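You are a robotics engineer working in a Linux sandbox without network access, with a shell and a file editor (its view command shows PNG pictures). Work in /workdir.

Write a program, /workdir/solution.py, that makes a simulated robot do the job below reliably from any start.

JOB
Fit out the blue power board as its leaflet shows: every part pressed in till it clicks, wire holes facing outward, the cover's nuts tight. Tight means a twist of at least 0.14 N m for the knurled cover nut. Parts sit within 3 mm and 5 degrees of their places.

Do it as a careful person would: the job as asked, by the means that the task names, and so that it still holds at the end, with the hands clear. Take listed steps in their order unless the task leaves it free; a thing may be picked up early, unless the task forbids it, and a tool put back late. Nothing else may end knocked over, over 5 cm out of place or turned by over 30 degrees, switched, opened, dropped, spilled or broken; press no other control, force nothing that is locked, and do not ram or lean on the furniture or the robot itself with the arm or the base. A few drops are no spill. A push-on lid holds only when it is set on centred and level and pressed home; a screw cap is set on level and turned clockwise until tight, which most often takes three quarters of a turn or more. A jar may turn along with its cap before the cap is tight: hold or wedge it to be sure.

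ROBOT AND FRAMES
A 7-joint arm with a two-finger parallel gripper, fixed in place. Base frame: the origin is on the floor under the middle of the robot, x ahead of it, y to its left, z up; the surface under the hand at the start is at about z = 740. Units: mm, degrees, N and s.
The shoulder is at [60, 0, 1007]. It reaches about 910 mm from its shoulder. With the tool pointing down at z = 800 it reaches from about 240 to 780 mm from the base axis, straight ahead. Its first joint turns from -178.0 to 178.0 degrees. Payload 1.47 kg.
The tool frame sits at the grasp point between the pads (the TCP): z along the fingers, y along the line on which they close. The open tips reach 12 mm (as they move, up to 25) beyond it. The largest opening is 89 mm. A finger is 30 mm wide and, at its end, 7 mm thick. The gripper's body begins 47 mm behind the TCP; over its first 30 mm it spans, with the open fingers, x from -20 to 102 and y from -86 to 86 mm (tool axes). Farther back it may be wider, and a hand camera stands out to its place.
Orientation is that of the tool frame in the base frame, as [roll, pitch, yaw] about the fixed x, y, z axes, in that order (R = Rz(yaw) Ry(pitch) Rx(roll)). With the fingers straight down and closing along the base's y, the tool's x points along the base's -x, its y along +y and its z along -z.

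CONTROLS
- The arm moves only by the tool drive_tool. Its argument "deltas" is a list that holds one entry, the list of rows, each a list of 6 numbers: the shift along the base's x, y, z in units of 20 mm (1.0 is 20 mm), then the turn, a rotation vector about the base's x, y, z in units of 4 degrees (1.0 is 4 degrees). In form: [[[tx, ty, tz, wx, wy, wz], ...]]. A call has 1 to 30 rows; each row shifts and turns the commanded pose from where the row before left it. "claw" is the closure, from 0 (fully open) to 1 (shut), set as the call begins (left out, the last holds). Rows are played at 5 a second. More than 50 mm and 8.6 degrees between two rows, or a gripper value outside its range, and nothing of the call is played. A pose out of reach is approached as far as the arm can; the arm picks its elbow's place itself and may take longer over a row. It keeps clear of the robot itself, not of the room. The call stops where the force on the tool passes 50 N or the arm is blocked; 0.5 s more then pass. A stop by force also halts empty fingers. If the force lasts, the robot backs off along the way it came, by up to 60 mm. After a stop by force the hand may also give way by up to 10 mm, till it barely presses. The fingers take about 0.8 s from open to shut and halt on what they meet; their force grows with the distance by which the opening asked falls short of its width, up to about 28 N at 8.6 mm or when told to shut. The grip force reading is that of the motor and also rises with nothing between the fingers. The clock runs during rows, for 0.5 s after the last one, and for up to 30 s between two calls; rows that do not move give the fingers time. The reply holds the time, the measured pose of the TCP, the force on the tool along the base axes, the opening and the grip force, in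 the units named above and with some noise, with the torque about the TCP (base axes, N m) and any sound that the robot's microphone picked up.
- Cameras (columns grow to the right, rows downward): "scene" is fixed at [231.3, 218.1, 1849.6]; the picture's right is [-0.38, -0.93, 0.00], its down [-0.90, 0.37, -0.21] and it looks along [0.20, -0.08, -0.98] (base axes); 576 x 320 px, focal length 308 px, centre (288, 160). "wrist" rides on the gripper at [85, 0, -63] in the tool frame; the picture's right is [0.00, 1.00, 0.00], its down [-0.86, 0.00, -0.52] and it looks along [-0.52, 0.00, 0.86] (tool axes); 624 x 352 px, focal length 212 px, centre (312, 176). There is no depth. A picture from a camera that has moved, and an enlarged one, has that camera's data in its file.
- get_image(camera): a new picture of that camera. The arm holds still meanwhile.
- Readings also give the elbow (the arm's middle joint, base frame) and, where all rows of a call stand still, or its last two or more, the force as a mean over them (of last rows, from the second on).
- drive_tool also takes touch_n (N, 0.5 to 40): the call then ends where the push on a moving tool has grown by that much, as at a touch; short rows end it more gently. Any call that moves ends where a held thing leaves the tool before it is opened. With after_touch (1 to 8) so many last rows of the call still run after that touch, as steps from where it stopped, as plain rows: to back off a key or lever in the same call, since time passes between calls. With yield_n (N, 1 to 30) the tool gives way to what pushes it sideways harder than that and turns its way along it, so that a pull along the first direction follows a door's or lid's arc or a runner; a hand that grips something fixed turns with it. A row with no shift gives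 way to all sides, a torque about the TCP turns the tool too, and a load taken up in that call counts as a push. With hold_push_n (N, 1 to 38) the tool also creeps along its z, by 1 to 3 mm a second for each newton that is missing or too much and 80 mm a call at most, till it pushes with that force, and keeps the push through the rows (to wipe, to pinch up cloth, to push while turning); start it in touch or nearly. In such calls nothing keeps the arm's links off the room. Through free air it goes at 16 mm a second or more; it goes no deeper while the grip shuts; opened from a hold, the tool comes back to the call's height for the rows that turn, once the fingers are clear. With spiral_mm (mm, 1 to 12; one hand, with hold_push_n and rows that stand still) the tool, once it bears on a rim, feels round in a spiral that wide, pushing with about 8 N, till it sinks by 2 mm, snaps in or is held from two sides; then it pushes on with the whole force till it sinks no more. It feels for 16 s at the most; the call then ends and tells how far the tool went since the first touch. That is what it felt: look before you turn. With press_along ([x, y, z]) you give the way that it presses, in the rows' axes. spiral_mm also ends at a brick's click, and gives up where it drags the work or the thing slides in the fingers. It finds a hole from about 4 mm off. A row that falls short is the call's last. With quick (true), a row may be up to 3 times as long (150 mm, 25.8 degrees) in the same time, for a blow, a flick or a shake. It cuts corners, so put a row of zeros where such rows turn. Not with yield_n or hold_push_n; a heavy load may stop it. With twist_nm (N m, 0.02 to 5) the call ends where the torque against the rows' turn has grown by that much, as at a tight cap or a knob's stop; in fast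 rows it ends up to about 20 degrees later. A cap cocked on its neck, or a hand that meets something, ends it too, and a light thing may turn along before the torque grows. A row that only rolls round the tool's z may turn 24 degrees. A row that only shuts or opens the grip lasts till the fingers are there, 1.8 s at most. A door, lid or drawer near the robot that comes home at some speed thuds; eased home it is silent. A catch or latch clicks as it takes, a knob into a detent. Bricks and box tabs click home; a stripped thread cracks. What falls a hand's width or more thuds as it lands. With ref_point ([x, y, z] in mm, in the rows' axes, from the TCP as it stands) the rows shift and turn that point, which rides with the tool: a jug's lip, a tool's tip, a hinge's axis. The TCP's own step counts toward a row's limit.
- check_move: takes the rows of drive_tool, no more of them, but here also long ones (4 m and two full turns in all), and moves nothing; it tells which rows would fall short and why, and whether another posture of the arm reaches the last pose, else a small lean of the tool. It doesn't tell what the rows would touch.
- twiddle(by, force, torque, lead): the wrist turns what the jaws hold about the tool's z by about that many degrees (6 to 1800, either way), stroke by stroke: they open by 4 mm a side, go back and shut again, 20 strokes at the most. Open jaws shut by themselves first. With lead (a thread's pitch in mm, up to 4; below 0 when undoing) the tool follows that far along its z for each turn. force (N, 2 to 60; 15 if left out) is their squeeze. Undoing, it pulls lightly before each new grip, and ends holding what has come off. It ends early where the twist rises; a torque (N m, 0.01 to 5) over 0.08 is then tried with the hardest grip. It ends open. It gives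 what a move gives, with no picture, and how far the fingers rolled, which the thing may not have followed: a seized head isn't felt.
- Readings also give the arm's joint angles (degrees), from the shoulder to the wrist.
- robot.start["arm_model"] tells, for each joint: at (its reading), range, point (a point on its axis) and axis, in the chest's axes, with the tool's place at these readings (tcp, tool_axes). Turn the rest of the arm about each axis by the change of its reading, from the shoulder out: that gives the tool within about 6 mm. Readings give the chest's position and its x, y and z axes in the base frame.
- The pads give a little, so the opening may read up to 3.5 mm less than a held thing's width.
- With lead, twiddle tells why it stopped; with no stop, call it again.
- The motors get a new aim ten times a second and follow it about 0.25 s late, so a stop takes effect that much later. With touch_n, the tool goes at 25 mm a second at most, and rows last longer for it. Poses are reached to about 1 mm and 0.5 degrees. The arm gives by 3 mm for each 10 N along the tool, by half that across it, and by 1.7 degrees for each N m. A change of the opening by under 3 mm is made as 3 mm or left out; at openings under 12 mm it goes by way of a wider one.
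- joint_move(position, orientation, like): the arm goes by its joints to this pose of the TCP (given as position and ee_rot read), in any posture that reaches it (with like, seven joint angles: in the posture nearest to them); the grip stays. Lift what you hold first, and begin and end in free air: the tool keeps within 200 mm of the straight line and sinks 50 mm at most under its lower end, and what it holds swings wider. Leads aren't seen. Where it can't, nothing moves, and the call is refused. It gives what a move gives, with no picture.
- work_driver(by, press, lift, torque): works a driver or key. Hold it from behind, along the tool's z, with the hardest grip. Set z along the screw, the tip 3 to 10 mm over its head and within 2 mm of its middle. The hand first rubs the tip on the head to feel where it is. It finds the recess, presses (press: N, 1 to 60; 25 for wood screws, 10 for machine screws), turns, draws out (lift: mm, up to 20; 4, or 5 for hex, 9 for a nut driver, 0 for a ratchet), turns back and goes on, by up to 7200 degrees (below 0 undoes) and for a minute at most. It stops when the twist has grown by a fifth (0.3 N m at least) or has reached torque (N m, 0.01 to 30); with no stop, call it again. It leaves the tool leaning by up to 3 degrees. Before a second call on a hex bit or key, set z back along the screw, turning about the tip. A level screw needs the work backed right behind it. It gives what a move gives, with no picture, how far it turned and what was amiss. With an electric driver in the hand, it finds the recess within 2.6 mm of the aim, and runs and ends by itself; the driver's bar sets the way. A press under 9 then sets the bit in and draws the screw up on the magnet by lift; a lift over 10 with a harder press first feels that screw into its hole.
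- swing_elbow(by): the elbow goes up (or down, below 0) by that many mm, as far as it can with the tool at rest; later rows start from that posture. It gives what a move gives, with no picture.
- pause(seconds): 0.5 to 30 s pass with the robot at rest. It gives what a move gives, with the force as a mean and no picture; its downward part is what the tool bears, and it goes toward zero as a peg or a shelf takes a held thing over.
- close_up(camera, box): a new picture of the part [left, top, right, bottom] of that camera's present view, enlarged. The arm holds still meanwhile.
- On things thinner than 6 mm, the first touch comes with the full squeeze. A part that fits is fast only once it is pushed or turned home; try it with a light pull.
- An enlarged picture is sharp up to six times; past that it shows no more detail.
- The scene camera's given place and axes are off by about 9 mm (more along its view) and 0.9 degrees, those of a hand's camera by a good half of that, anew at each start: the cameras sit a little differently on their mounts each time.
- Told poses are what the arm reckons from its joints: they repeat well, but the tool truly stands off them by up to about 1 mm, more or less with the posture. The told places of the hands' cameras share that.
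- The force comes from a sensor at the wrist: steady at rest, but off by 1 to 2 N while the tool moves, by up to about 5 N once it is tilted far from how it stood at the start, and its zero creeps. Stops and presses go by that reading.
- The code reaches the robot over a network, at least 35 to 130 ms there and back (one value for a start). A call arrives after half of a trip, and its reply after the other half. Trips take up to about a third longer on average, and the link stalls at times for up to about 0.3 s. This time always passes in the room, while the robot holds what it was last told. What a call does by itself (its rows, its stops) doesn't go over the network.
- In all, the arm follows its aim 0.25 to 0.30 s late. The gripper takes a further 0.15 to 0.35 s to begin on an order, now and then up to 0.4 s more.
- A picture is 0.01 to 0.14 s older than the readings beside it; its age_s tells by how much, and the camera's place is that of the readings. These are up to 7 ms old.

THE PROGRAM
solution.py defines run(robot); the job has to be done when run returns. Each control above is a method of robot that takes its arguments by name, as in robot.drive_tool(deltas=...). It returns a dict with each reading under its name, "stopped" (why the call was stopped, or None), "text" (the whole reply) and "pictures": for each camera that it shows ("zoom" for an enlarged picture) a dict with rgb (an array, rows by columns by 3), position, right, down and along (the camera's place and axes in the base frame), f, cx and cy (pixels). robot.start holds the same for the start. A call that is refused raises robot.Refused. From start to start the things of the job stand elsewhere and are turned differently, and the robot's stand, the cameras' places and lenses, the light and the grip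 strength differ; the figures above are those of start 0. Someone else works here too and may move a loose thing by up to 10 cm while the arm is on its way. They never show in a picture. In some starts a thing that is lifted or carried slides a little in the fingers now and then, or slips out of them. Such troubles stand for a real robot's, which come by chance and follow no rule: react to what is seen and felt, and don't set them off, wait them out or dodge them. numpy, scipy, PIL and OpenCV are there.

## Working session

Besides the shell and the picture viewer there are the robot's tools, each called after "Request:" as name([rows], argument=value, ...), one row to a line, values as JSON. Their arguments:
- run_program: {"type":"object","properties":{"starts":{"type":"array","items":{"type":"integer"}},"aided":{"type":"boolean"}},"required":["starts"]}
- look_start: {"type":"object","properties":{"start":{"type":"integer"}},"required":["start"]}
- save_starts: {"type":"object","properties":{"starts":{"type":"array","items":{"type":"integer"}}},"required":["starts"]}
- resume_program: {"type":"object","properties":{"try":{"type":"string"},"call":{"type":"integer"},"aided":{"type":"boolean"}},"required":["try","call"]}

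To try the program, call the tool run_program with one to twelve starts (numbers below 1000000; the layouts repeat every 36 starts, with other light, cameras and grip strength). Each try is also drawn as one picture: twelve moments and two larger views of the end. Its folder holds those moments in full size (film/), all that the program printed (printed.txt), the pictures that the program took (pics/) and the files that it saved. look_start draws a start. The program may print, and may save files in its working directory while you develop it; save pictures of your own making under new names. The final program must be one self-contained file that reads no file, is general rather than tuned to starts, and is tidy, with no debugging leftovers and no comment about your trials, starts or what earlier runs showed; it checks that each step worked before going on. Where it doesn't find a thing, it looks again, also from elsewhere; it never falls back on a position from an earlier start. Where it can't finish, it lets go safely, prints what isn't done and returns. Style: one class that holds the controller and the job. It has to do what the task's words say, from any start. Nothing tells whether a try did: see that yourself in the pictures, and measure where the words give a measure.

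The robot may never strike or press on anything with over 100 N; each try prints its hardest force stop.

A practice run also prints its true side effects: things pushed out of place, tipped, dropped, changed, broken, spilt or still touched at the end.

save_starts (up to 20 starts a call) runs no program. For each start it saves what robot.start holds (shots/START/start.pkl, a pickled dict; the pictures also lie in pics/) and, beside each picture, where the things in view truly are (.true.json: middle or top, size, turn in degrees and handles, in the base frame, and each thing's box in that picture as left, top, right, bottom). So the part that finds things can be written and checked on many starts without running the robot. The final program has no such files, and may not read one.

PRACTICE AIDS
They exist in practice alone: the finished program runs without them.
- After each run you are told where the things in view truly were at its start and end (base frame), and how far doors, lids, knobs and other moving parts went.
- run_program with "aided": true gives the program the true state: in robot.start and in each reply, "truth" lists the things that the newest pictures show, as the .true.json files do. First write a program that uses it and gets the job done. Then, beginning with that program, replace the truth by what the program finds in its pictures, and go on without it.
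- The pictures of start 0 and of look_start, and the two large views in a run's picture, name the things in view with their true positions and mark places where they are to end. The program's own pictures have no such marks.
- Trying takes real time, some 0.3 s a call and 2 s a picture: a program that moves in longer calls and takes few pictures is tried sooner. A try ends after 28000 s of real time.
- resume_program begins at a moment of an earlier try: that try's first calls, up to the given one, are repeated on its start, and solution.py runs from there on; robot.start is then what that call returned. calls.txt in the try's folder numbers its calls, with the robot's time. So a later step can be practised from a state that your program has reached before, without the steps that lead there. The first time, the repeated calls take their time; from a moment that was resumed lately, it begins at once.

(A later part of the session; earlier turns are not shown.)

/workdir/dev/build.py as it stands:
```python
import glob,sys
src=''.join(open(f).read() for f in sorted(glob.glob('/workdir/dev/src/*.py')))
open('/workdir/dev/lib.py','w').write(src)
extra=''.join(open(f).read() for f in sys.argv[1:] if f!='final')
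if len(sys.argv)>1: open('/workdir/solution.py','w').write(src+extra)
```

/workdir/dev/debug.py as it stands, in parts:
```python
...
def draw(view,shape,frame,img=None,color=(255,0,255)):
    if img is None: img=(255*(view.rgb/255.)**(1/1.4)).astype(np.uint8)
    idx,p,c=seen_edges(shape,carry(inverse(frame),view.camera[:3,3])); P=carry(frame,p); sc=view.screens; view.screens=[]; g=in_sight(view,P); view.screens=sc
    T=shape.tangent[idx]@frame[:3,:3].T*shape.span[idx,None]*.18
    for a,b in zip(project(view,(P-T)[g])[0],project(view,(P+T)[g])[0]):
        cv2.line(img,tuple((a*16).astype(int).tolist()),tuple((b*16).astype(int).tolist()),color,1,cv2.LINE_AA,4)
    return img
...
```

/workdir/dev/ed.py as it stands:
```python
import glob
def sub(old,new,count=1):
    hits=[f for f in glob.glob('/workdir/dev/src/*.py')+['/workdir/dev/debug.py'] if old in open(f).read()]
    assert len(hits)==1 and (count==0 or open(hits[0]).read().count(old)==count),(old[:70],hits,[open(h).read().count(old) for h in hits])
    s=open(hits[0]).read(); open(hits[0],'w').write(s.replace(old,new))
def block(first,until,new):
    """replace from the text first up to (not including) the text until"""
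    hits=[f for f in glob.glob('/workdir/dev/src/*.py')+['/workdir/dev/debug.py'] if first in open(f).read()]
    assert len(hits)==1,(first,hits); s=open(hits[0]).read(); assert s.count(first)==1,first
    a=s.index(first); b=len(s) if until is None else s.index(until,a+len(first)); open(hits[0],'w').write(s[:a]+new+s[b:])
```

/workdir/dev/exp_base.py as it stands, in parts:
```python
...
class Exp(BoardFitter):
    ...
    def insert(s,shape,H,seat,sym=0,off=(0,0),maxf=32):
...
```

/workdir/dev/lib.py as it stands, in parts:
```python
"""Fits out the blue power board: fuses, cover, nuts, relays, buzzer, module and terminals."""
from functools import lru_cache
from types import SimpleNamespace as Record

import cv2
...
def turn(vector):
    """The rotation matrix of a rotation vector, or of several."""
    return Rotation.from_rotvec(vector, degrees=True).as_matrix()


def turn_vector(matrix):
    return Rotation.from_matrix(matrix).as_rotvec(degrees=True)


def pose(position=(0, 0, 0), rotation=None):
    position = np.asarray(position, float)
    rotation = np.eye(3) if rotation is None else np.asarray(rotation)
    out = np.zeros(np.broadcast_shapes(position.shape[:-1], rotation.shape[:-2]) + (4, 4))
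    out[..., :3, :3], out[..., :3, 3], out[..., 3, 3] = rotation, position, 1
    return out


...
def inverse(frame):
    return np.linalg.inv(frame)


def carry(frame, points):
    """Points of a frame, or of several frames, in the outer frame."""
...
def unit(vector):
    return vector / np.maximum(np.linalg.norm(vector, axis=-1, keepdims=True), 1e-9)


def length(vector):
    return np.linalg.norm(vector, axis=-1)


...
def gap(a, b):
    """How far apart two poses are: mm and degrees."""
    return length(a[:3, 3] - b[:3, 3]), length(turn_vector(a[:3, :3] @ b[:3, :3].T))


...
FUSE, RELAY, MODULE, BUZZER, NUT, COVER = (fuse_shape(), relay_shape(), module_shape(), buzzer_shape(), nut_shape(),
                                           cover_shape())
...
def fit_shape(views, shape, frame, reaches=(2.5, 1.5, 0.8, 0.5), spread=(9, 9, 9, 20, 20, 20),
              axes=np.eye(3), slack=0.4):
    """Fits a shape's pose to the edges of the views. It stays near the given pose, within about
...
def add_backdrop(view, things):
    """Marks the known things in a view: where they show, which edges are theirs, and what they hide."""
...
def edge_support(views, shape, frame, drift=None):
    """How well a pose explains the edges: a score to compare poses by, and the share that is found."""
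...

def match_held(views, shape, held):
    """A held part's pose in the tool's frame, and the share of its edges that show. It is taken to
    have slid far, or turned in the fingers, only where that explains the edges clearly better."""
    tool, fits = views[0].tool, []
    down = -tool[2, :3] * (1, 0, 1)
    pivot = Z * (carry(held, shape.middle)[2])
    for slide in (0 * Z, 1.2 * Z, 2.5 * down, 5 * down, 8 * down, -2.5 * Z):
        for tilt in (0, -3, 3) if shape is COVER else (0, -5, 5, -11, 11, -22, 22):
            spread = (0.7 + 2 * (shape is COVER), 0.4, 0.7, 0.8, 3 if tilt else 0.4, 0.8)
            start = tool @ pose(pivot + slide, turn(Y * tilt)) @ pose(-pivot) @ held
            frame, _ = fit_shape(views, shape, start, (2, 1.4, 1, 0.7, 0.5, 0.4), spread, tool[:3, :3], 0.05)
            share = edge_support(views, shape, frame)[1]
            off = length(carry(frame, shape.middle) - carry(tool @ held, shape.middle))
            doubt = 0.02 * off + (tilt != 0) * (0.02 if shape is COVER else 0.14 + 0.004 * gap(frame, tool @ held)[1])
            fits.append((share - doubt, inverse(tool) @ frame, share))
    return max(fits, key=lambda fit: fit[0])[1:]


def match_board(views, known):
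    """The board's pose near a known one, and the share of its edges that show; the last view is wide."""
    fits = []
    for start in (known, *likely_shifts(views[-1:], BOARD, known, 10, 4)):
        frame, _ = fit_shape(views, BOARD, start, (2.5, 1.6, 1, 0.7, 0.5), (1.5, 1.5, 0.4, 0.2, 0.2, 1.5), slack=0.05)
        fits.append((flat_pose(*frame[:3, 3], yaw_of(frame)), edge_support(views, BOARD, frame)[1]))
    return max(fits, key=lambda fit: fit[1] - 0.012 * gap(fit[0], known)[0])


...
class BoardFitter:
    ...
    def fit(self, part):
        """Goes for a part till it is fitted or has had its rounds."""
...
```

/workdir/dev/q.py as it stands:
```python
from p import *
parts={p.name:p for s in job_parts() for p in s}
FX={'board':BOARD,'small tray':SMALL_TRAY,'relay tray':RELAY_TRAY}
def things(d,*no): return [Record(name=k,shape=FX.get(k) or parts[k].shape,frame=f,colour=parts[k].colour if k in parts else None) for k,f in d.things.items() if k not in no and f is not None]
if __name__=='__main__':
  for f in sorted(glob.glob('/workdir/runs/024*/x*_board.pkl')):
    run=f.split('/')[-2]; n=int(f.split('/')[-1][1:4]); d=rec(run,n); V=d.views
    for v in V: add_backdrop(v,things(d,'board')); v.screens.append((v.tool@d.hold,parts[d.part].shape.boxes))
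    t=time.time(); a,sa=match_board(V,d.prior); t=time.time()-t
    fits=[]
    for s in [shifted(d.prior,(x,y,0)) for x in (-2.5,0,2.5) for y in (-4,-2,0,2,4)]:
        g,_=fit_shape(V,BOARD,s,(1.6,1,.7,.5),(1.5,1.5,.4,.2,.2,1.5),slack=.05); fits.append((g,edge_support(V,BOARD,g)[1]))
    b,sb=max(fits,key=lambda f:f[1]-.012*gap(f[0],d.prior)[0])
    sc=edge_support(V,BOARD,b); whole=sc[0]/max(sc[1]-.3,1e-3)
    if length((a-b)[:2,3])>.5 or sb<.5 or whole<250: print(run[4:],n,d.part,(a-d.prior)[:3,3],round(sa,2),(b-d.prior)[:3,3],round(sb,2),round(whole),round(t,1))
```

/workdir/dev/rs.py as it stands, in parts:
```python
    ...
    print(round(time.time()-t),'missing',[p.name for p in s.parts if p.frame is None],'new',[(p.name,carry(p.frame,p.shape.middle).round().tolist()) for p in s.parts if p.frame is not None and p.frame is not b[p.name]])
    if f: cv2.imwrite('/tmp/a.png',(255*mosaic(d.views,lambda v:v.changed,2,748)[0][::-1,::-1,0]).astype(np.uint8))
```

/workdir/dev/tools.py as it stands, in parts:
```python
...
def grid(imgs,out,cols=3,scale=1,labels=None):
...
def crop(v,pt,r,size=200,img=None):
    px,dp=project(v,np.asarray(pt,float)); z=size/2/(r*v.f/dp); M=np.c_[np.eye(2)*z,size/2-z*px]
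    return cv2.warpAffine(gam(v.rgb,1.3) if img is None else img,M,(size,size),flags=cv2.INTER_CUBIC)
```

```bash
cd /workdir/dev; export OMP_NUM_THREADS=1 OPENBLAS_NUM_THREADS=1; cat > /tmp/e.py <<'E'
import sys; sys.path.insert(0,'/workdir/dev')
from ed import *
block('def match_held(views, shape, held):','def match_board(','''def match_held(views, shape, held):
    """A held part's pose in the tool's frame, and the share of its edges that show. It is taken to
    have slid far, or turned in the fingers, only where that explains the edges clearly better."""
    tool, fits = views[0].tool, []
    down, pivot = -tool[2, :3] * (1, 0, 1), carry(held, shape.middle)
    slides = (0 * Z, 1.2 * Z, 2.5 * down, 5 * down, 8 * down, -2.5 * Z, -2.5 * X, 2.5 * X)
    tilts = [Y * tilt for tilt in ((0, -3, 3) if shape is COVER else (0, -5, 5, -11, 11, -22, 22))]
    skews = [unit(axis) * skew for axis in (X, Z, X + Z, X - Z) for skew in (-6, 6, -13, 13)]
    for spins, ways in ((tilts, slides), (skews, slides[:2] + slides[5:])):
        for slide, spin in product(ways, spins):
            sway = 3 if spin[0] or spin[2] else 0.8
            spread = (0.7 + 2 * (shape is COVER), sway / 2, 0.7, sway, 3 if spin.any() else 0.4, sway)
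            start = tool @ pose(pivot + slide, turn(spin)) @ pose(-pivot) @ held
            frame, _ = fit_shape(views, shape, start, (2, 1.4, 1, 0.7, 0.5, 0.4), spread, tool[:3, :3], 0.05)
            share = edge_support(views, shape, frame)[1]
            off = length(carry(frame, shape.middle) - carry(tool @ held, shape.middle))
            doubt = 0.02 * off + spin.any() * (0.02 if shape is COVER else 0.14 + 0.004 * gap(frame, tool @ held)[1])
            fits.append((share - doubt, inverse(tool) @ frame, share))
        if shape is COVER or max(fit[0] for fit in fits) > 0.55:
            break
    return max(fits, key=lambda fit: fit[0])[1:]


''')
sub('from functools import lru_cache\n','from functools import lru_cache\nfrom itertools import product\n')
E
python3 /tmp/e.py; python3 build.py; cat > t.py <<'E'
from q import *
ims=[];L=[]
for f in sorted(glob.glob('/workdir/runs/024*/x*_held.pkl')):
    run=f.split('/')[-2]; n=int(f.split('/')[-1][1:4]); d=rec(run,n); V=d.views; sh=parts[d.part].shape
    if sh is COVER: continue
    for v in V: add_backdrop(v,things(d))
    s0=edge_support(V,sh,V[0].tool@d.got)[1]
    if s0>.56: continue
    t=time.time(); g,s=match_held(V,sh,d.prior)
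    print(run[4:],n,d.part,round(s0,2),round(s,2),(g-d.got)[:3,3].round(1),turn_vector(g[:3,:3]@d.got[:3,:3].T).round(0),round(time.time()-t,1))
    if s0<.45: ims.append(crop(V[0],carry(V[0].tool@g,sh.middle),sh.radius+6,250,draw(V[0],sh,V[0].tool@g))); L.append(f'{run[9:]} {n}')
grid(ims[:24],'/tmp/a.png',6,1,L)
E
python3 t.py
```

```text
start12 73 yellow fuse 0.55 0.62 [-2.7 -0.1 -0.3] [ 0.  0. -0.] 0.5
start12 109 yellow relay 0.21 0.61 [ 2.9  0.6 -0.8] [-4.  0.  2.] 1.1
start12 146 2 pole terminal 0.55 0.76 [-0.   0.  -0.1] [1. 0. 4.] 0.9
start14 5 yellow fuse 0.55 0.56 [-0. -0. -0.] [-0.  0.  0.] 0.3
start14 24 red fuse 0.35 0.51 [-0.1 -0.7 -0.2] [ 7.  2. -1.] 1.0
start14 25 red fuse 0.31 0.31 [-0. -0. -0.] [ 0.  0. -0.] 1.0
start14 27 red fuse 0.33 0.51 [-0.3 -0.7 -0.4] [ 7.  2. -1.] 1.0
start14 28 red fuse 0.36 0.36 [-0. -0. -0.] [ 0. -0. -0.] 1.0
start14 29 red fuse 0.33 0.63 [-1.8 -0.7  0.7] [ 5.  2. -5.] 1.0
start14 30 red fuse 0.37 0.67 [-1.9 -0.6  0.6] [ 4. -1. -4.] 1.0
start14 31 red fuse 0.41 0.45 [-2.6 -0.2  2.5] [-0.  0.  0.] 1.0
start14 32 red fuse 0.45 0.46 [0. 0. 0.] [-0. -0.  0.] 1.0
start14 36 red fuse 0.5 0.51 [-0.  0. -0.] [ 0. -0. -0.] 1.0
start14 37 red fuse 0.43 0.43 [-0. -0. -0.] [ 0.  0. -0.] 1.0
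start14 71 purple fuse 0.51 0.51 [ 0. -0.  0.] [-0. -0.  0.] 1.2
start14 173 2 pole terminal 0.52 0.67 [ 0.  -0.1  0. ] [2. 0. 2.] 1.6
start27 102 teal relay 0.22 0.5 [0.2 1.5 1.2] [-7. -0.  6.] 1.1
start27 103 teal relay 0.3 0.3 [ 0.  0. -0.] [ 0. -0.  0.] 1.7
start27 105 teal relay 0.33 0.33 [-0.  0. -0.] [0. 0. 0.] 1.8
start27 106 teal relay 0.31 0.49 [-0.1  1.1  0. ] [-5. -3.  5.] 1.7
start27 107 teal relay 0.3 0.3 [-0.  0. -0.] [-0.  0.  0.] 1.8
start27 108 teal relay 0.3 0.3 [-0. -0.  0.] [-0.  0.  0.] 1.6
start27 109 teal relay 0.32 0.35 [-0.1 -0.   1.1] [-0.  0.  0.] 1.7
start27 110 teal relay 0.34 0.34 [-0. -0.  0.] [ 0.  0. -0.] 1.6
start27 111 teal relay 0.34 0.34 [-0. -0.  0.] [-0.  0. -0.] 1.6
start27 112 teal relay 0.34 0.55 [-0.2  0.7 -0.2] [-4. -2.  3.] 0.8
start27 156 2 pole terminal 0.29 0.28 [ 0.1 -0.1  0.1] [-0. -0.  0.] 0.8
start3 4 purple fuse 0.36 0.6 [ 2.3  1.5 -1.2] [-13.  -1.   1.] 1.0
start3 5 purple fuse 0.45 0.45 [-0. -0. -0.] [-0. -0. -0.] 0.9
start3 7 purple fuse 0.52 0.71 [0.1 0.4 0.1] [-4. -1. -0.] 0.7
start3 23 orange fuse 0.55 0.53 [ 0. -0.  0.] [ 0. -0.  0.] 0.7
```

View /tmp/a.png

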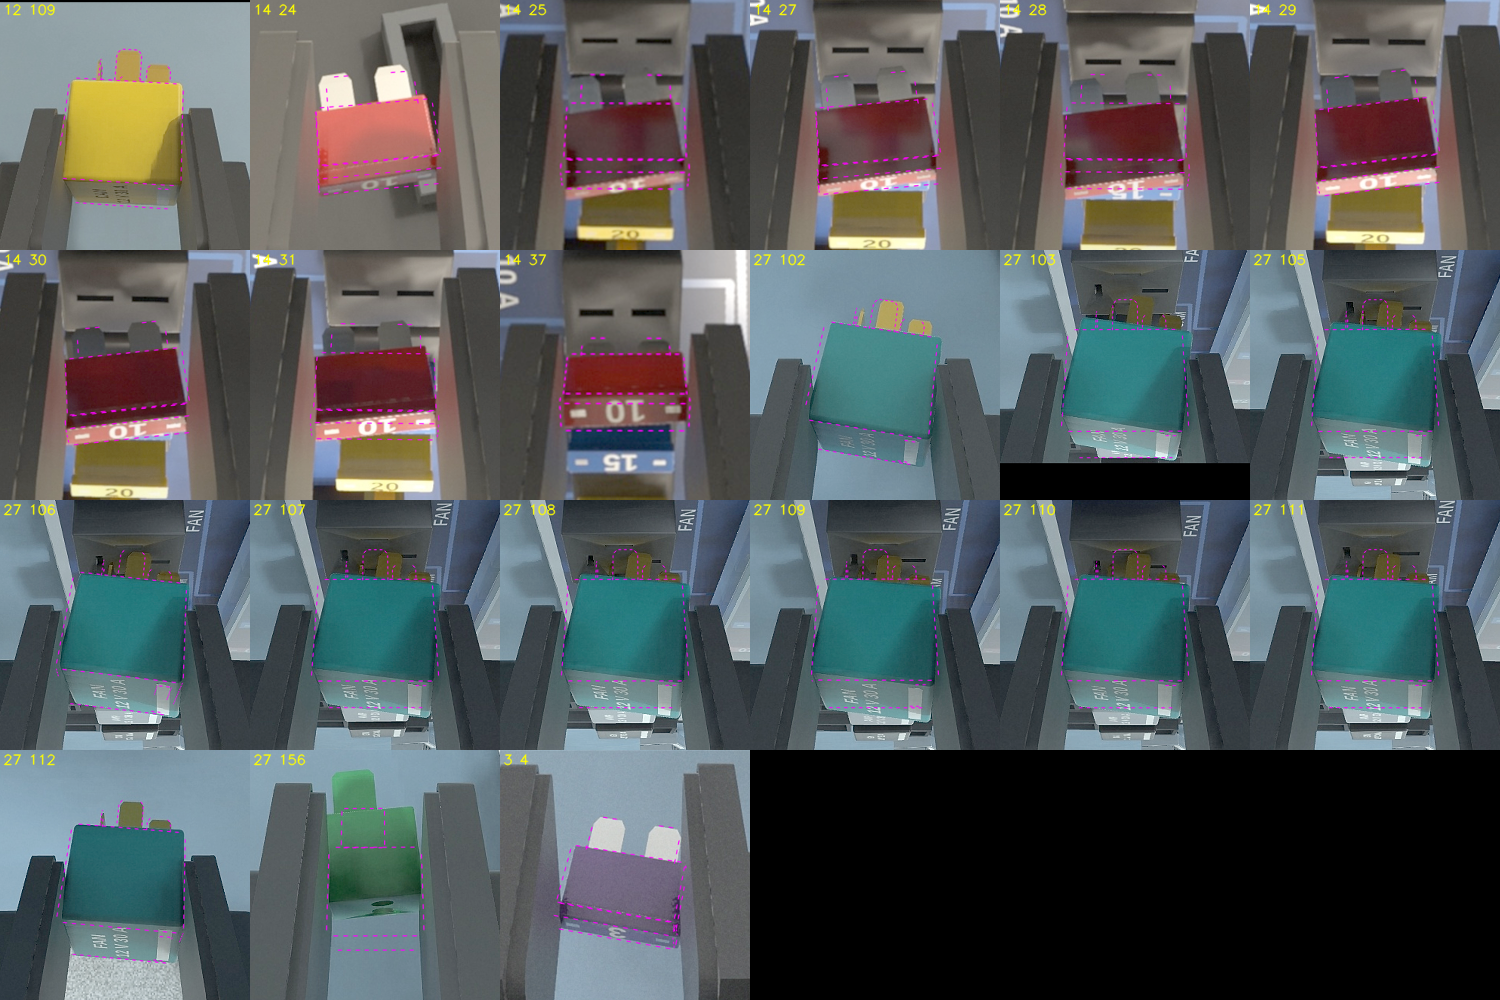

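```bash
cd /workdir/dev; wc -l src/*; cat src/m_control.py | head -520
```

```text
    82 src/a_geom.py
   126 src/b_shape.py
   202 src/c_models.py
   155 src/d_view.py
   102 src/d_w_colour.py
   208 src/e_search.py
   103 src/f_arm.py
   219 src/g_world.py
   129 src/g_x_match.py
   457 src/h_plan.py
   664 src/m_control.py
  2447 total
# ---------------------------------------------------------------- the robot at work

CRUISE = 75    # how high above the table the hand travels
TIGHT = 0.2    # the twist that the nuts are given, in N m
GO_ON = False
ROUNDS = 20    # how often a part is gone for


class Trouble(Exception):
    """A step didn't work out; it may be tried again."""


class BoardFitter:
    """The controller and the job."""

    def __init__(self, robot):
        self.robot = robot
        self.arm = arm_record(robot.start)
        self.hold, self.zero, self.clicks = None, np.zeros(3), 0
        self.note(robot.start)
        self.lens = robot.start["pictures"]["wrist"]
        self.mount = self.told = inverse(self.tool) @ camera_pose(self.lens)
        self.mount_quality, self.levelled, self.cast, self.first_views = 0.0, 0, None, []
        self.fixtures = [Record(name=name, shape=shape, colour=None, frame=None) for name, shape in
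                         (("board", BOARD), ("small tray", SMALL_TRAY), ("relay tray", RELAY_TRAY))]
        self.board, self.steps = self.fixtures[0], job_parts()
        self.parts = [part for step in self.steps for part in step]
        self.foreign, self.stale = np.zeros((EXTENT / 4).astype(int), np.float32), True
        self.board_doubted = False

    def things(self, *absent):
        """The known things on the table."""
        return [thing for thing in self.fixtures + self.parts
                if thing.frame is not None and not any(thing is other for other in absent)]

    def scene(self, *absent):
        """What the planners need to know."""
        return Record(arm=self.arm, joints=self.joints, fixtures=self.fixtures,
                      terrain=make_terrain(self.things(*absent), self.foreign))

    # ------------------------------------------------------------ moving

    def note(self, reply):
        self.reply = reply
        self.tool = pose(reply["position"], Rotation.from_euler("xyz", reply["ee_rot"], degrees=True).as_matrix())
        self.joints = np.array(reply["joint angles"], float)
        self.opening = float(reply["grip_width"])
        self.force = np.array(reply.get("mean force", reply["wrist_force"]), float) - self.zero
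        self.clicks += "heard: snap" in reply.get("text", "")
        if self.hold and self.opening < max(1.5, self.hold.width - 8):
            self.hold, self.stale = None, True
            raise Trouble("it slipped out of the fingers")
        return reply

    def play(self, rows, **options):
        """Plays rows given in mm and degrees."""
        rows = np.array(rows, float).reshape(-1, 6) / (20, 20, 20, 4, 4, 4)
        return self.note(self.robot.drive_tool(deltas=[rows.tolist()], **options))

    def line(self, target, pace=30.0, rest=0, **options):
        """Goes straight to a pose, by pace mm a row at most; tells whether it got through."""
        way = np.r_[target[:3, 3] - self.tool[:3, 3], turn_vector(target[:3, :3] @ self.tool[:3, :3].T)]
        count = int(max(1, np.ceil(length(way[:3]) / pace), np.ceil(length(way[3:]) / 7)))
        rows = [way / count] * count + [np.zeros(6)] * rest
        for first in range(0, len(rows), 30):
            if self.play(rows[first:first + 30], **options)["stopped"]:
                return False
        return True

    def shift(self, way, pace=30.0, **options):
        return self.line(shifted(self.tool, way), pace, **options)

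    def settle(self, target, within=0.35, tries=4):
        """Makes up for what the arm falls short of a pose close by."""
        for _ in range(tries):
            off, turned = gap(self.tool, target)
            if off < within and turned < 0.5:
                break
            self.line(target, 10)

    def grip(self, opening):
        if abs(opening - self.opening) > 1.5:
            self.play(np.zeros((4, 6)), claw=float(np.clip(1 - opening / WIDEST, 0, 1)))

    def let_go(self, play):
        """Opens the jaws by so much; the part that they held is then where they had it."""
        hold, self.hold = self.hold, None
        hold.part.frame, hold.part.failed = self.tool @ hold.frame, []
        self.grip(max(hold.width + play, 13))

    def touch(self, target, force, pace=2.0):
        """Goes from free air toward a pose; if it meets something, it eases off till it hardly presses
        and says so."""
        self.zero = self.zero + self.force
        if self.line(target, pace, touch_n=force):
            return False
        self.play(np.zeros((3, 6)))
        self.play([np.r_[0, 0, 0.3 * max(0, self.force[2]) + 0.4, 0, 0, 0], np.zeros(6), np.zeros(6)])
        return True

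    def push(self, height, rim, limit):
        """Presses down in steps, giving way to the sides, till a click, the limit of force, or until
        height() says that it is down. Above the height rim it presses gently."""
        first, sent, clicks = self.tool[:3, 3], np.zeros(3), self.clicks
        for _ in range(24):
            step = np.r_[0.2 * self.force[:2] * (self.force[2] > 2), -1.9]
            self.play([np.r_[step, 0, 0, 0], np.zeros(6), np.zeros(6)])
            sent += step
            if self.clicks > clicks or height() < -2.5 or self.force[2] > (limit if height() < rim else min(limit, 13)):
                break
        self.play([np.r_[0.9 * (self.tool[:3, 3] - first - sent), 0, 0, 0], np.zeros(6), np.zeros(6)])

    def swing(self, target, joints):
        """Goes to a pose by the joints; where that is refused, along the same curve in rows."""
        angles = Rotation.from_matrix(target[:3, :3]).as_euler("xyz", degrees=True)
        try:
            self.note(self.robot.joint_move(position=target[:3, 3].tolist(), orientation=angles.tolist(),
                                            like=joints.tolist()))
        except self.robot.Refused:
            curve = forward(self.arm, np.linspace(self.joints, joints, int(np.abs(joints - self.joints).max() / 2) + 3))[0]
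            curve[0], curve[-1] = self.tool, target
            rows = np.c_[np.diff(curve[:, :3, 3], axis=0),
                         turn_vector(curve[1:, :3, :3] @ np.swapaxes(curve[:-1, :3, :3], 1, 2))]
            for first in range(0, len(rows), 30):
                if self.play(rows[first:first + 30])["stopped"]:
                    break
        if self.reply["stopped"] or gap(self.tool, target)[0] > 25:
            self.stale = True
            raise Trouble("the arm was stopped on its way")

    def load(self):
        """The corners of what the hand holds, in the tool's frame."""
        return carry(self.hold.frame, self.hold.part.shape.corners) if self.hold else np.zeros((0, 3))

    def rise(self, scene):
        """Takes the hand up and out into the open."""
        for stop in way_out(scene, self.tool, self.opening, self.load(), CRUISE):
            if gap(self.tool, stop)[0] > 4:
                self.line(stop)

    def travel(self, target):
        """Goes to a pose over everything that is in the way, and comes down to it with care."""
        scene = self.scene()
        self.rise(scene)
        scene.joints = self.joints
        above, outside = way_out(scene, target, self.opening, self.load(), CRUISE)
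        route = route_to(scene, outside, self.opening, self.load())
        for joints in route:
            self.swing(outside if joints is route[-1] else forward(self.arm, joints[None])[0][0], joints)
        if gap(outside, above)[0] > 1:
            self.line(above)
        if gap(above, target)[0] > 1 and not self.line(target, 5, touch_n=7):
            self.stale = True
            raise Trouble("the hand met something on its way down")

    # ------------------------------------------------------------ seeing

    def picture(self, point=None, zoom=1.0):
        """A view of the hand camera, enlarged about a point."""
        if zoom <= 1:
            picture = self.robot.get_image(camera="wrist")["pictures"]["wrist"]
        else:
            size = np.array(self.lens["rgb"].shape[1::-1])
            local = carry(inverse(self.tool @ self.mount), point)
            middle = local[:2] / local[2] * self.lens["f"] + (self.lens["cx"], self.lens["cy"])
            span = np.round(size / zoom)
            corner = np.clip(np.round(middle - span / 2), 0, size - span)
            box = [int(value) for value in (*corner, *(corner + span))]
            picture = self.robot.close_up(camera="wrist", box=box)["pictures"]["zoom"]
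        return make_view(picture, self.opening, self.tool, self.mount)


    def look(self, point, radius, *absent):
        """A view of what lies within radius of a point, with the known things marked in it."""
        depth = carry(inverse(self.tool @ self.mount), point)[2]
        view = self.picture(point, min(6, self.lens["cy"] * depth / self.lens["f"] / radius))
        return add_backdrop(add_colours(view, *self.cast), self.things(*absent))

    def look_around(self, point, size, radius, distance, *absent):
        """Views of a thing of about this size from three sides."""
        self.rise(self.scene())
        self.grip(WIDEST)
        views = []
        for tool in viewpoints(self.scene(*absent), self.mount, point, size, distance, 3):
            self.travel(tool)
            views.append(self.look(point, radius, *absent))
        if not views:
            raise Trouble("there is no place to look from")
        return views

    def calibrate(self, tool):
        """Finds the camera's true place on the hand, from how it sees the fingers."""
        self.travel(tool)
        views = []
        for opening in (16, 50, WIDEST):
            self.grip(opening)
            views.append(self.picture(carry(self.tool, Z * 10), 2.2 if opening > 60 else 3.5))
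        mount, quality = fit_mount(views, self.told)
        if quality > self.mount_quality:
            self.mount, self.mount_quality = mount, quality

    def survey(self, aside=0):
        """Looks over the whole table, and finds the board, the trays, the parts and what else is there."""
        if self.cast is None:
            self.calibrate(pose((520, 0, TABLE + 160), DOWN))
        self.rise(self.scene())
        self.grip(WIDEST)
        views = []
        for eye, point, yaw in survey_stations(aside):
            self.travel(viewing_pose(self.mount, eye, point, yaw))
            views.append(self.picture(point, 2))
        self.cast = self.cast or colour_cast(views)
        shifted_fixtures = self.find_fixtures([add_colours(view, *self.cast) for view in views])
        self.find_parts(views, [] if aside else self.first_views)
        if not self.first_views and self.mount_quality < 0.92:
            spot = free_spots(self.scene())[0][0]
            self.calibrate(pose(spot + turn(Z * bearing_of(spot)) @ (85, 0, 105), hand_down(bearing_of(spot))))
        self.first_views = self.first_views or views
        for fixture in shifted_fixtures:
            self.measure_fixture(fixture)
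        self.stale = False

    def find_fixtures(self, views):
        """Finds the board and the trays; returns those that aren't where they were."""
        filled, news = mosaic(views, lambda view: ~view.bare, 4, TABLE + 6)[0][..., 0], []
        for fixture in self.fixtures:
            frame = find_fixture(views, filled, 4, fixture.shape)
            if frame is not None and (fixture.frame is None or not same_place(fixture, frame)):
                self.put_fixture(fixture, frame)
                news.append(fixture)
        if self.board.frame is None:
            raise Trouble("the board isn't to be seen")
        return news

    def put_fixture(self, fixture, frame):
        fixture.frame = frame
        for part in self.parts:
            if part.fitted:
                part.frame = self.board.frame @ part.seat

    def measure_fixture(self, fixture):
        """The exact pose of the board or a tray, and which way round it lies."""
        views = self.look_around(fixture.frame[:3, 3] + Z * 25, 30, 125, 260, fixture)
        fits = [fit_fixture(views, fixture.shape, fixture.frame @ flat_pose(0, 0, 0, yaw)) for yaw in (0, 180)]
        frame, share = max(fits, key=lambda fit: fit[1])
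        if share < 0.3:
            self.stale = True
            raise Trouble(f"the {fixture.name} isn't where it was seen")
        self.put_fixture(fixture, flat_pose(*frame[:2, 3], TABLE, yaw_of(frame)))

    def check_fixtures(self, views, point, reach):
        """Brings the poses of the board and the trays near a point up to date; they may have been nudged."""
        for fixture in self.fixtures:
            if fixture.frame is not None and over(fixture, point, reach):
                frame = match_nearby([add_backdrop(view, self.things(fixture)) for view in views], fixture)
                if frame is None:
                    self.measure_fixture(fixture)
                else:
                    self.put_fixture(fixture, frame)

    def find_parts(self, views, older):
        """Keeps the loose parts that are where they were, and looks for the others, first where the
        views differ from older ones. Then it maps what else is there."""
        def mark_known():
            for view in views:
                add_backdrop(view, [thing for thing in self.things() if thing.shape is not COVER or thing.fitted])

        loose = [part for part in self.parts if not part.fitted and part.shape is not COVER]
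        last = [part.frame for part in loose]
        for part in loose:
            part.frame = None
        mark_known()
        for part, frame in zip(loose, last):
            if frame is not None and still_there(views, part, frame):
                part.frame = frame
        mark_known()
        heights = carve(views)
        big, fence = bulky(heights), out_of_bounds(strangers(heights, self.things()))
        usual, flat = big | footprint([self.board], 0), np.zeros(big.shape)
        passes = [(signs_of, 0.85, usual, flat), (signs_of, 0.33, usual, flat), (signs_of, 0.33, big, flat),
                  (signs_of, 0.3, ndimage.binary_erosion(big, iterations=5), flat)]
        for view, old in zip(views, older):
            add_changes(view, old)
        if older:
            passes.insert(0, (new_signs_of, 0.2, flat > 0, self.scene().terrain.wide))
        for signs, least, shunned, ground in passes:
            missing = [part for part in loose if part.frame is None]
            if missing:
                known = [part for part in self.parts if part.frame is not None]
                take_stock(views, missing, known, signs, least, shunned | fence, ground)
                mark_known()
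        for part in self.parts:
            if part.shape is COVER and not part.fitted:
                part.frame = find_cover(views)
            if part.frame is None:
                part.refuted = []
        self.foreign = strangers(carve(views), self.things())

    def lose(self, part, why):
        """Gives up what was known of a part's place."""
        part.refuted.append(carry(part.frame, part.shape.middle))
        part.frame, self.stale = None, True
        raise Trouble(why)

    def inspect(self, part):
        """Finds a loose part's exact pose from close by, and makes sure that it is the right one."""
        shape = part.shape
        for _ in range(2):
            middle = carry(part.frame, shape.middle)
            if shape is COVER:
                views = self.look_around(middle, 20, 115, 240, part)
                found = match_cover(views, part.frame)
            else:
                views = self.look_around(middle, shape.radius, shape.radius + 22, 185, part)
                self.check_fixtures(views, middle, shape.radius + 6)
                found = match_closely([add_backdrop(view, self.things(part)) for view in views], part, middle)
            if found is None:
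                self.lose(part, "it isn't where it was seen")
            part.frame = found.frame
            if length(carry(found.frame, shape.middle) - middle) < 17:
                break
        if shape is not COVER:
            twin, found = true_identity(views, part, found, [other for other in self.parts if not other.fitted])
            if twin is not part:
                elsewhere, twin.frame = twin.frame, found.frame
                if elsewhere is None or any(within(twin.shape, elsewhere, place, 5) for place in part.refuted):
                    self.lose(part, f"that is the {twin.name}")
                part.refuted.append(carry(found.frame, shape.middle))
                part.frame = elsewhere
                raise Trouble(f"that is the {twin.name}")
        middle, lowest = carry(found.frame, shape.middle), carry(found.frame, shape.corners)[:, 2].min() - TABLE
        near = length(table_grid(4, 0)[..., :2] - middle[:2]) < shape.radius + 25
        if lowest > 8 and not footprint(self.things(part), 0)[cells(near, middle)]:
            self.foreign[near & (self.foreign < 40)] = lowest
        part.frame = on_support(shape, found.frame, self.scene(part).terrain)
        if abs(lowest) < 1.8 and shape is not COVER:
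            self.level_camera(part.frame[2, 3] - found.frame[2, 3])

    def level_camera(self, sunk):
        """Corrects the camera's place, so that on the whole things are seen neither in nor over the table."""
        self.levelled += 1
        self.mount = shifted(self.mount, -Z * sunk / (self.levelled + 2))

    def see_hold(self, *views):
        """Finds how the held part sits in the fingers; it may have slid."""
        hold = self.hold
        frame, share = match_held(views, hold.part.shape, hold.frame)
        if share > 0.22:
            hold.frame = frame
        for view in views:
            view.screens.append((view.tool @ hold.frame, hold.part.shape.boxes))
        return share > 0.22

    def look_at_hold(self):
        shape, frame = self.hold.part.shape, self.tool @ self.hold.frame
        if shape is COVER:
            return self.see_hold(*[self.look(carry(frame, (x, 0, 10)), 22) for x in (-87, 87)])
        return self.see_hold(self.look(carry(frame, shape.middle), shape.radius + 8))

    def see_board(self, *views):
        """The board's pose as the arm meets it in this posture."""
        frame, share = match_board(views, self.board.frame)
        if share < 0.27:
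            self.stale = self.board_doubted = True
            raise Trouble("the board isn't where it was")
        if gap(frame, self.board.frame)[0] > 2.5:
            self.put_fixture(self.board, flat_pose(*frame[:2, 3], TABLE, yaw_of(frame)))
        return frame

    # ------------------------------------------------------------ handling

    def pick(self, part, grasp):
        """Takes a part, after a last look at it, and lifts it."""
        part.shoves = min(part.shoves, 1)
        self.grip(grasp.opening)
        self.travel(shifted(grasp.tool, grasp.up * 40))
        middle = carry(part.frame, part.shape.middle)
        change = last_change(self.look(middle, part.shape.radius + 12, part), part)
        if change is None:
            part.failed.append(grasp.tool)
            raise Trouble("it doesn't look as it did")
        target, part.frame = change @ grasp.tool, change @ part.frame
        self.line(shifted(target, grasp.up * 24), 8, touch_n=6)
        self.settle(shifted(target, grasp.up * 24))
        room = hand_room(self.scene(part).terrain, grasp.tool, (grasp.width, grasp.opening))
        if self.touch(shifted(target, grasp.up * (-2.4 if room < 1.2 else 0)), 2.5):
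            error = self.tool[2, 3] - 0.4 - (target[2, 3] - room)
            target = shifted(target, Z * error * (abs(error) < 1.5 and room < 1.2))
        else:
            self.line(target, 4)
        if (self.tool[:3, 3] - target[:3, 3]) @ grasp.up < 2.5:
            self.grip(0)
        if abs(self.opening - grasp.width + 0.5) > (2.6 if grasp.width > 8 else 2.2):
            part.failed.append(grasp.tool)
            self.grip(grasp.opening)
            self.shift(grasp.up * 40)
            raise Trouble("the jaws didn't get it")
        frame = inverse(self.tool) @ target @ grasp.held
        frame[1, 3] = grasp.held[1, 3]
        self.hold, part.frame = Record(part=part, frame=frame, width=self.opening), None
        self.shift(grasp.up * 10, 5)
        self.shift(grasp.up * 35, 18)
        self.look_at_hold()

    def shove(self, part, plan):
        """Shoves a part over what it lies on."""
        part.shoves += 1
        self.grip(WIDEST)
        self.travel(shifted(plan.tool, Z * 16))
        self.settle(shifted(plan.tool, Z * 16))
        self.touch(shifted(plan.tool, Z * -1.5), 2.5)
        first = self.tool
        self.shift(plan.stroke, 2.5, touch_n=3)
        short = length(plan.stroke) - gap(first, self.tool)[0]
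        self.shift(unit(plan.stroke) * -1.5)
        self.shift(Z * 35, 12)
        part.frame, part.failed = shifted(part.frame, unit(plan.way) * max(0, length(plan.way) - short)), []

    def put_down(self):
        """Sets the held part down, as near to upright as this hold allows."""
        hold, scene = self.hold, self.scene()
        shape = hold.part.shape
        ways = sorted(resting_ways(shape, hold.frame[None], hold.width), key=lambda way: way[2][0] + 20 * ~way[3][0])
        for purpose, up in [way[:2] for way in ways] + [(FETCH, -hold.frame[2, :3])]:
            frame = place_for(scene, shape, hold.frame, hold.width, up)
            if frame is not None:
                break
        else:
            raise Trouble("there is no room to put it down")
        hold.part.aims.append(purpose)
        self.travel(shifted(frame, Z * 22) @ inverse(hold.frame))
        self.look_at_hold()
        target = frame @ inverse(hold.frame)
        self.line(shifted(target, Z * 12), 5)
        self.settle(shifted(target, Z * 12))
        self.touch(shifted(target, Z * -1.5), 1.5, 1.5)
        self.let_go(10)
        self.shift(Z * 35, 12)

    def hover(self, seat, height):
        """Brings the held part over its seat, and returns the seat as the camera sees it from there."""
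        hold = self.hold
        self.travel(shifted(seat, Z * height) @ inverse(hold.frame))
        if hold.part.shape is COVER:
            self.look_at_hold()
            views = []
        else:
            views = [self.look(seat[:3, 3] + Z * (height - 3), 34, self.board)]
            self.see_hold(*views)
        views.append(self.look(seat[:3, 3], 75 if views else 95, self.board))
        views[-1].screens.append((self.tool @ hold.frame, hold.part.shape.boxes))
        seat = inverse(self.board.frame) @ seat
        seat = self.see_board(*views) @ seat
        self.check_hold(seat)
        return seat

    def check_hold(self, seat):
        """Makes sure that the held part, which may have slid or turned, can still be fitted."""
        hold, scene = self.hold, self.scene()
        tool = shifted(seat, Z * (max(hold.part.shape.caught + 1.5, 6))) @ inverse(hold.frame)
        if not upright(hold.part.shape, hold.frame) or hand_room(scene.terrain, tool, (hold.width,)) < 0:
            raise Trouble("it has shifted in the fingers")

    def lower_onto(self, seat, clear, rim, deep, limit):
        """Lowers the held part from a clear height to its seat, and feels about for the way in till it
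        clicks or gets below the height deep. Above the height rim it is pressed gently."""
        def height():
            return (self.tool @ self.hold.frame)[2, 3] - seat[2, 3]

        tries = [(0, 0, 0), (1.8, 0, 0), (-1.8, 0, 0), (0, 1.6, 0), (0, -1.6, 0), (3.4, 0, 0), (-3.4, 0, 0)]
        if self.hold.part.shape is BUZZER:
            tries[1:1] = [(0, 0, 14), (0, 0, -14)]
        ways, clicks = unit(self.tool[:3, :2].T * (1, 1, 0)), self.clicks
        for aside, across, yaw in tries:
            start = shifted(seat @ flat_pose(0, 0, clear, yaw), (aside, across) @ ways) @ inverse(self.hold.frame)
            self.line(start, 3)
            self.settle(start, 0.4, 3)
            self.touch(shifted(start, Z * -(clear + 1)), 2.5)
            if self.clicks == clicks:
                self.push(height, rim, limit)
            if self.clicks > clicks or height() < deep:
                return
            self.shift(Z * (clear + 1 - height()), 4)
            self.look_at_hold()
            self.check_hold(seat)
        self.board_doubted = True
        raise Trouble("it doesn't go in")

    def seated_pose(self, part, seat):
        """A part's pose against its seat, seen from where the hand is, or None if it isn't there."""
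        view = self.look(carry(seat, part.shape.body.mean(0)), part.shape.radius + 10, part)
        return match_seated(view, part.shape, seat)

    def press_in(self, part, seat):
        """Presses the held part into its socket, and tells whether it clicked."""
        shape = part.shape
        seat = self.hover(seat, shape.pins + 9)
        clicks = self.clicks
        self.lower_onto(seat, shape.pins + 3.5, shape.pins - 0.6, shape.caught + 1, 21)
        self.let_go(6)
        self.shift(Z * (shape.body[1, 2] + 18), 12)
        return self.clicks > clicks

    def press_home(self, part, seat):
        """Gives a part that stands in its socket the last push, with the shut fingertips."""
        shape, scene = part.shape, self.scene(part)
        top = carry(part.frame, Z * shape.body[1, 2])
        yaws = yaw_of(seat) + np.arange(0, 360, 90) + 90 * (part.colour == "green")
        tools = pose(np.r_[top[:2], seat[2, 3] + shape.body[1, 2] + tip_of(0)], [hand_down(yaw) for yaw in yaws])
        costs = np.array([0, 1, 0, 1]) + 9 * (hand_room(scene.terrain, tools, (0,)) < 0)
        home = tools[cheapest(scene.arm, scene.terrain, scene.joints, tools, costs) or 0]
        above = shifted(home, Z * (part.frame[2, 3] - seat[2, 3] + 4))
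        self.grip(0)
        self.travel(shifted(above, Z * 12))
        self.line(above, 6)
        self.settle(above)
        clicks = self.clicks
        self.touch(home, 2.5)
        if self.clicks == clicks:
            self.push(lambda: self.tool[2, 3] - home[2, 3], 99, 38)
```

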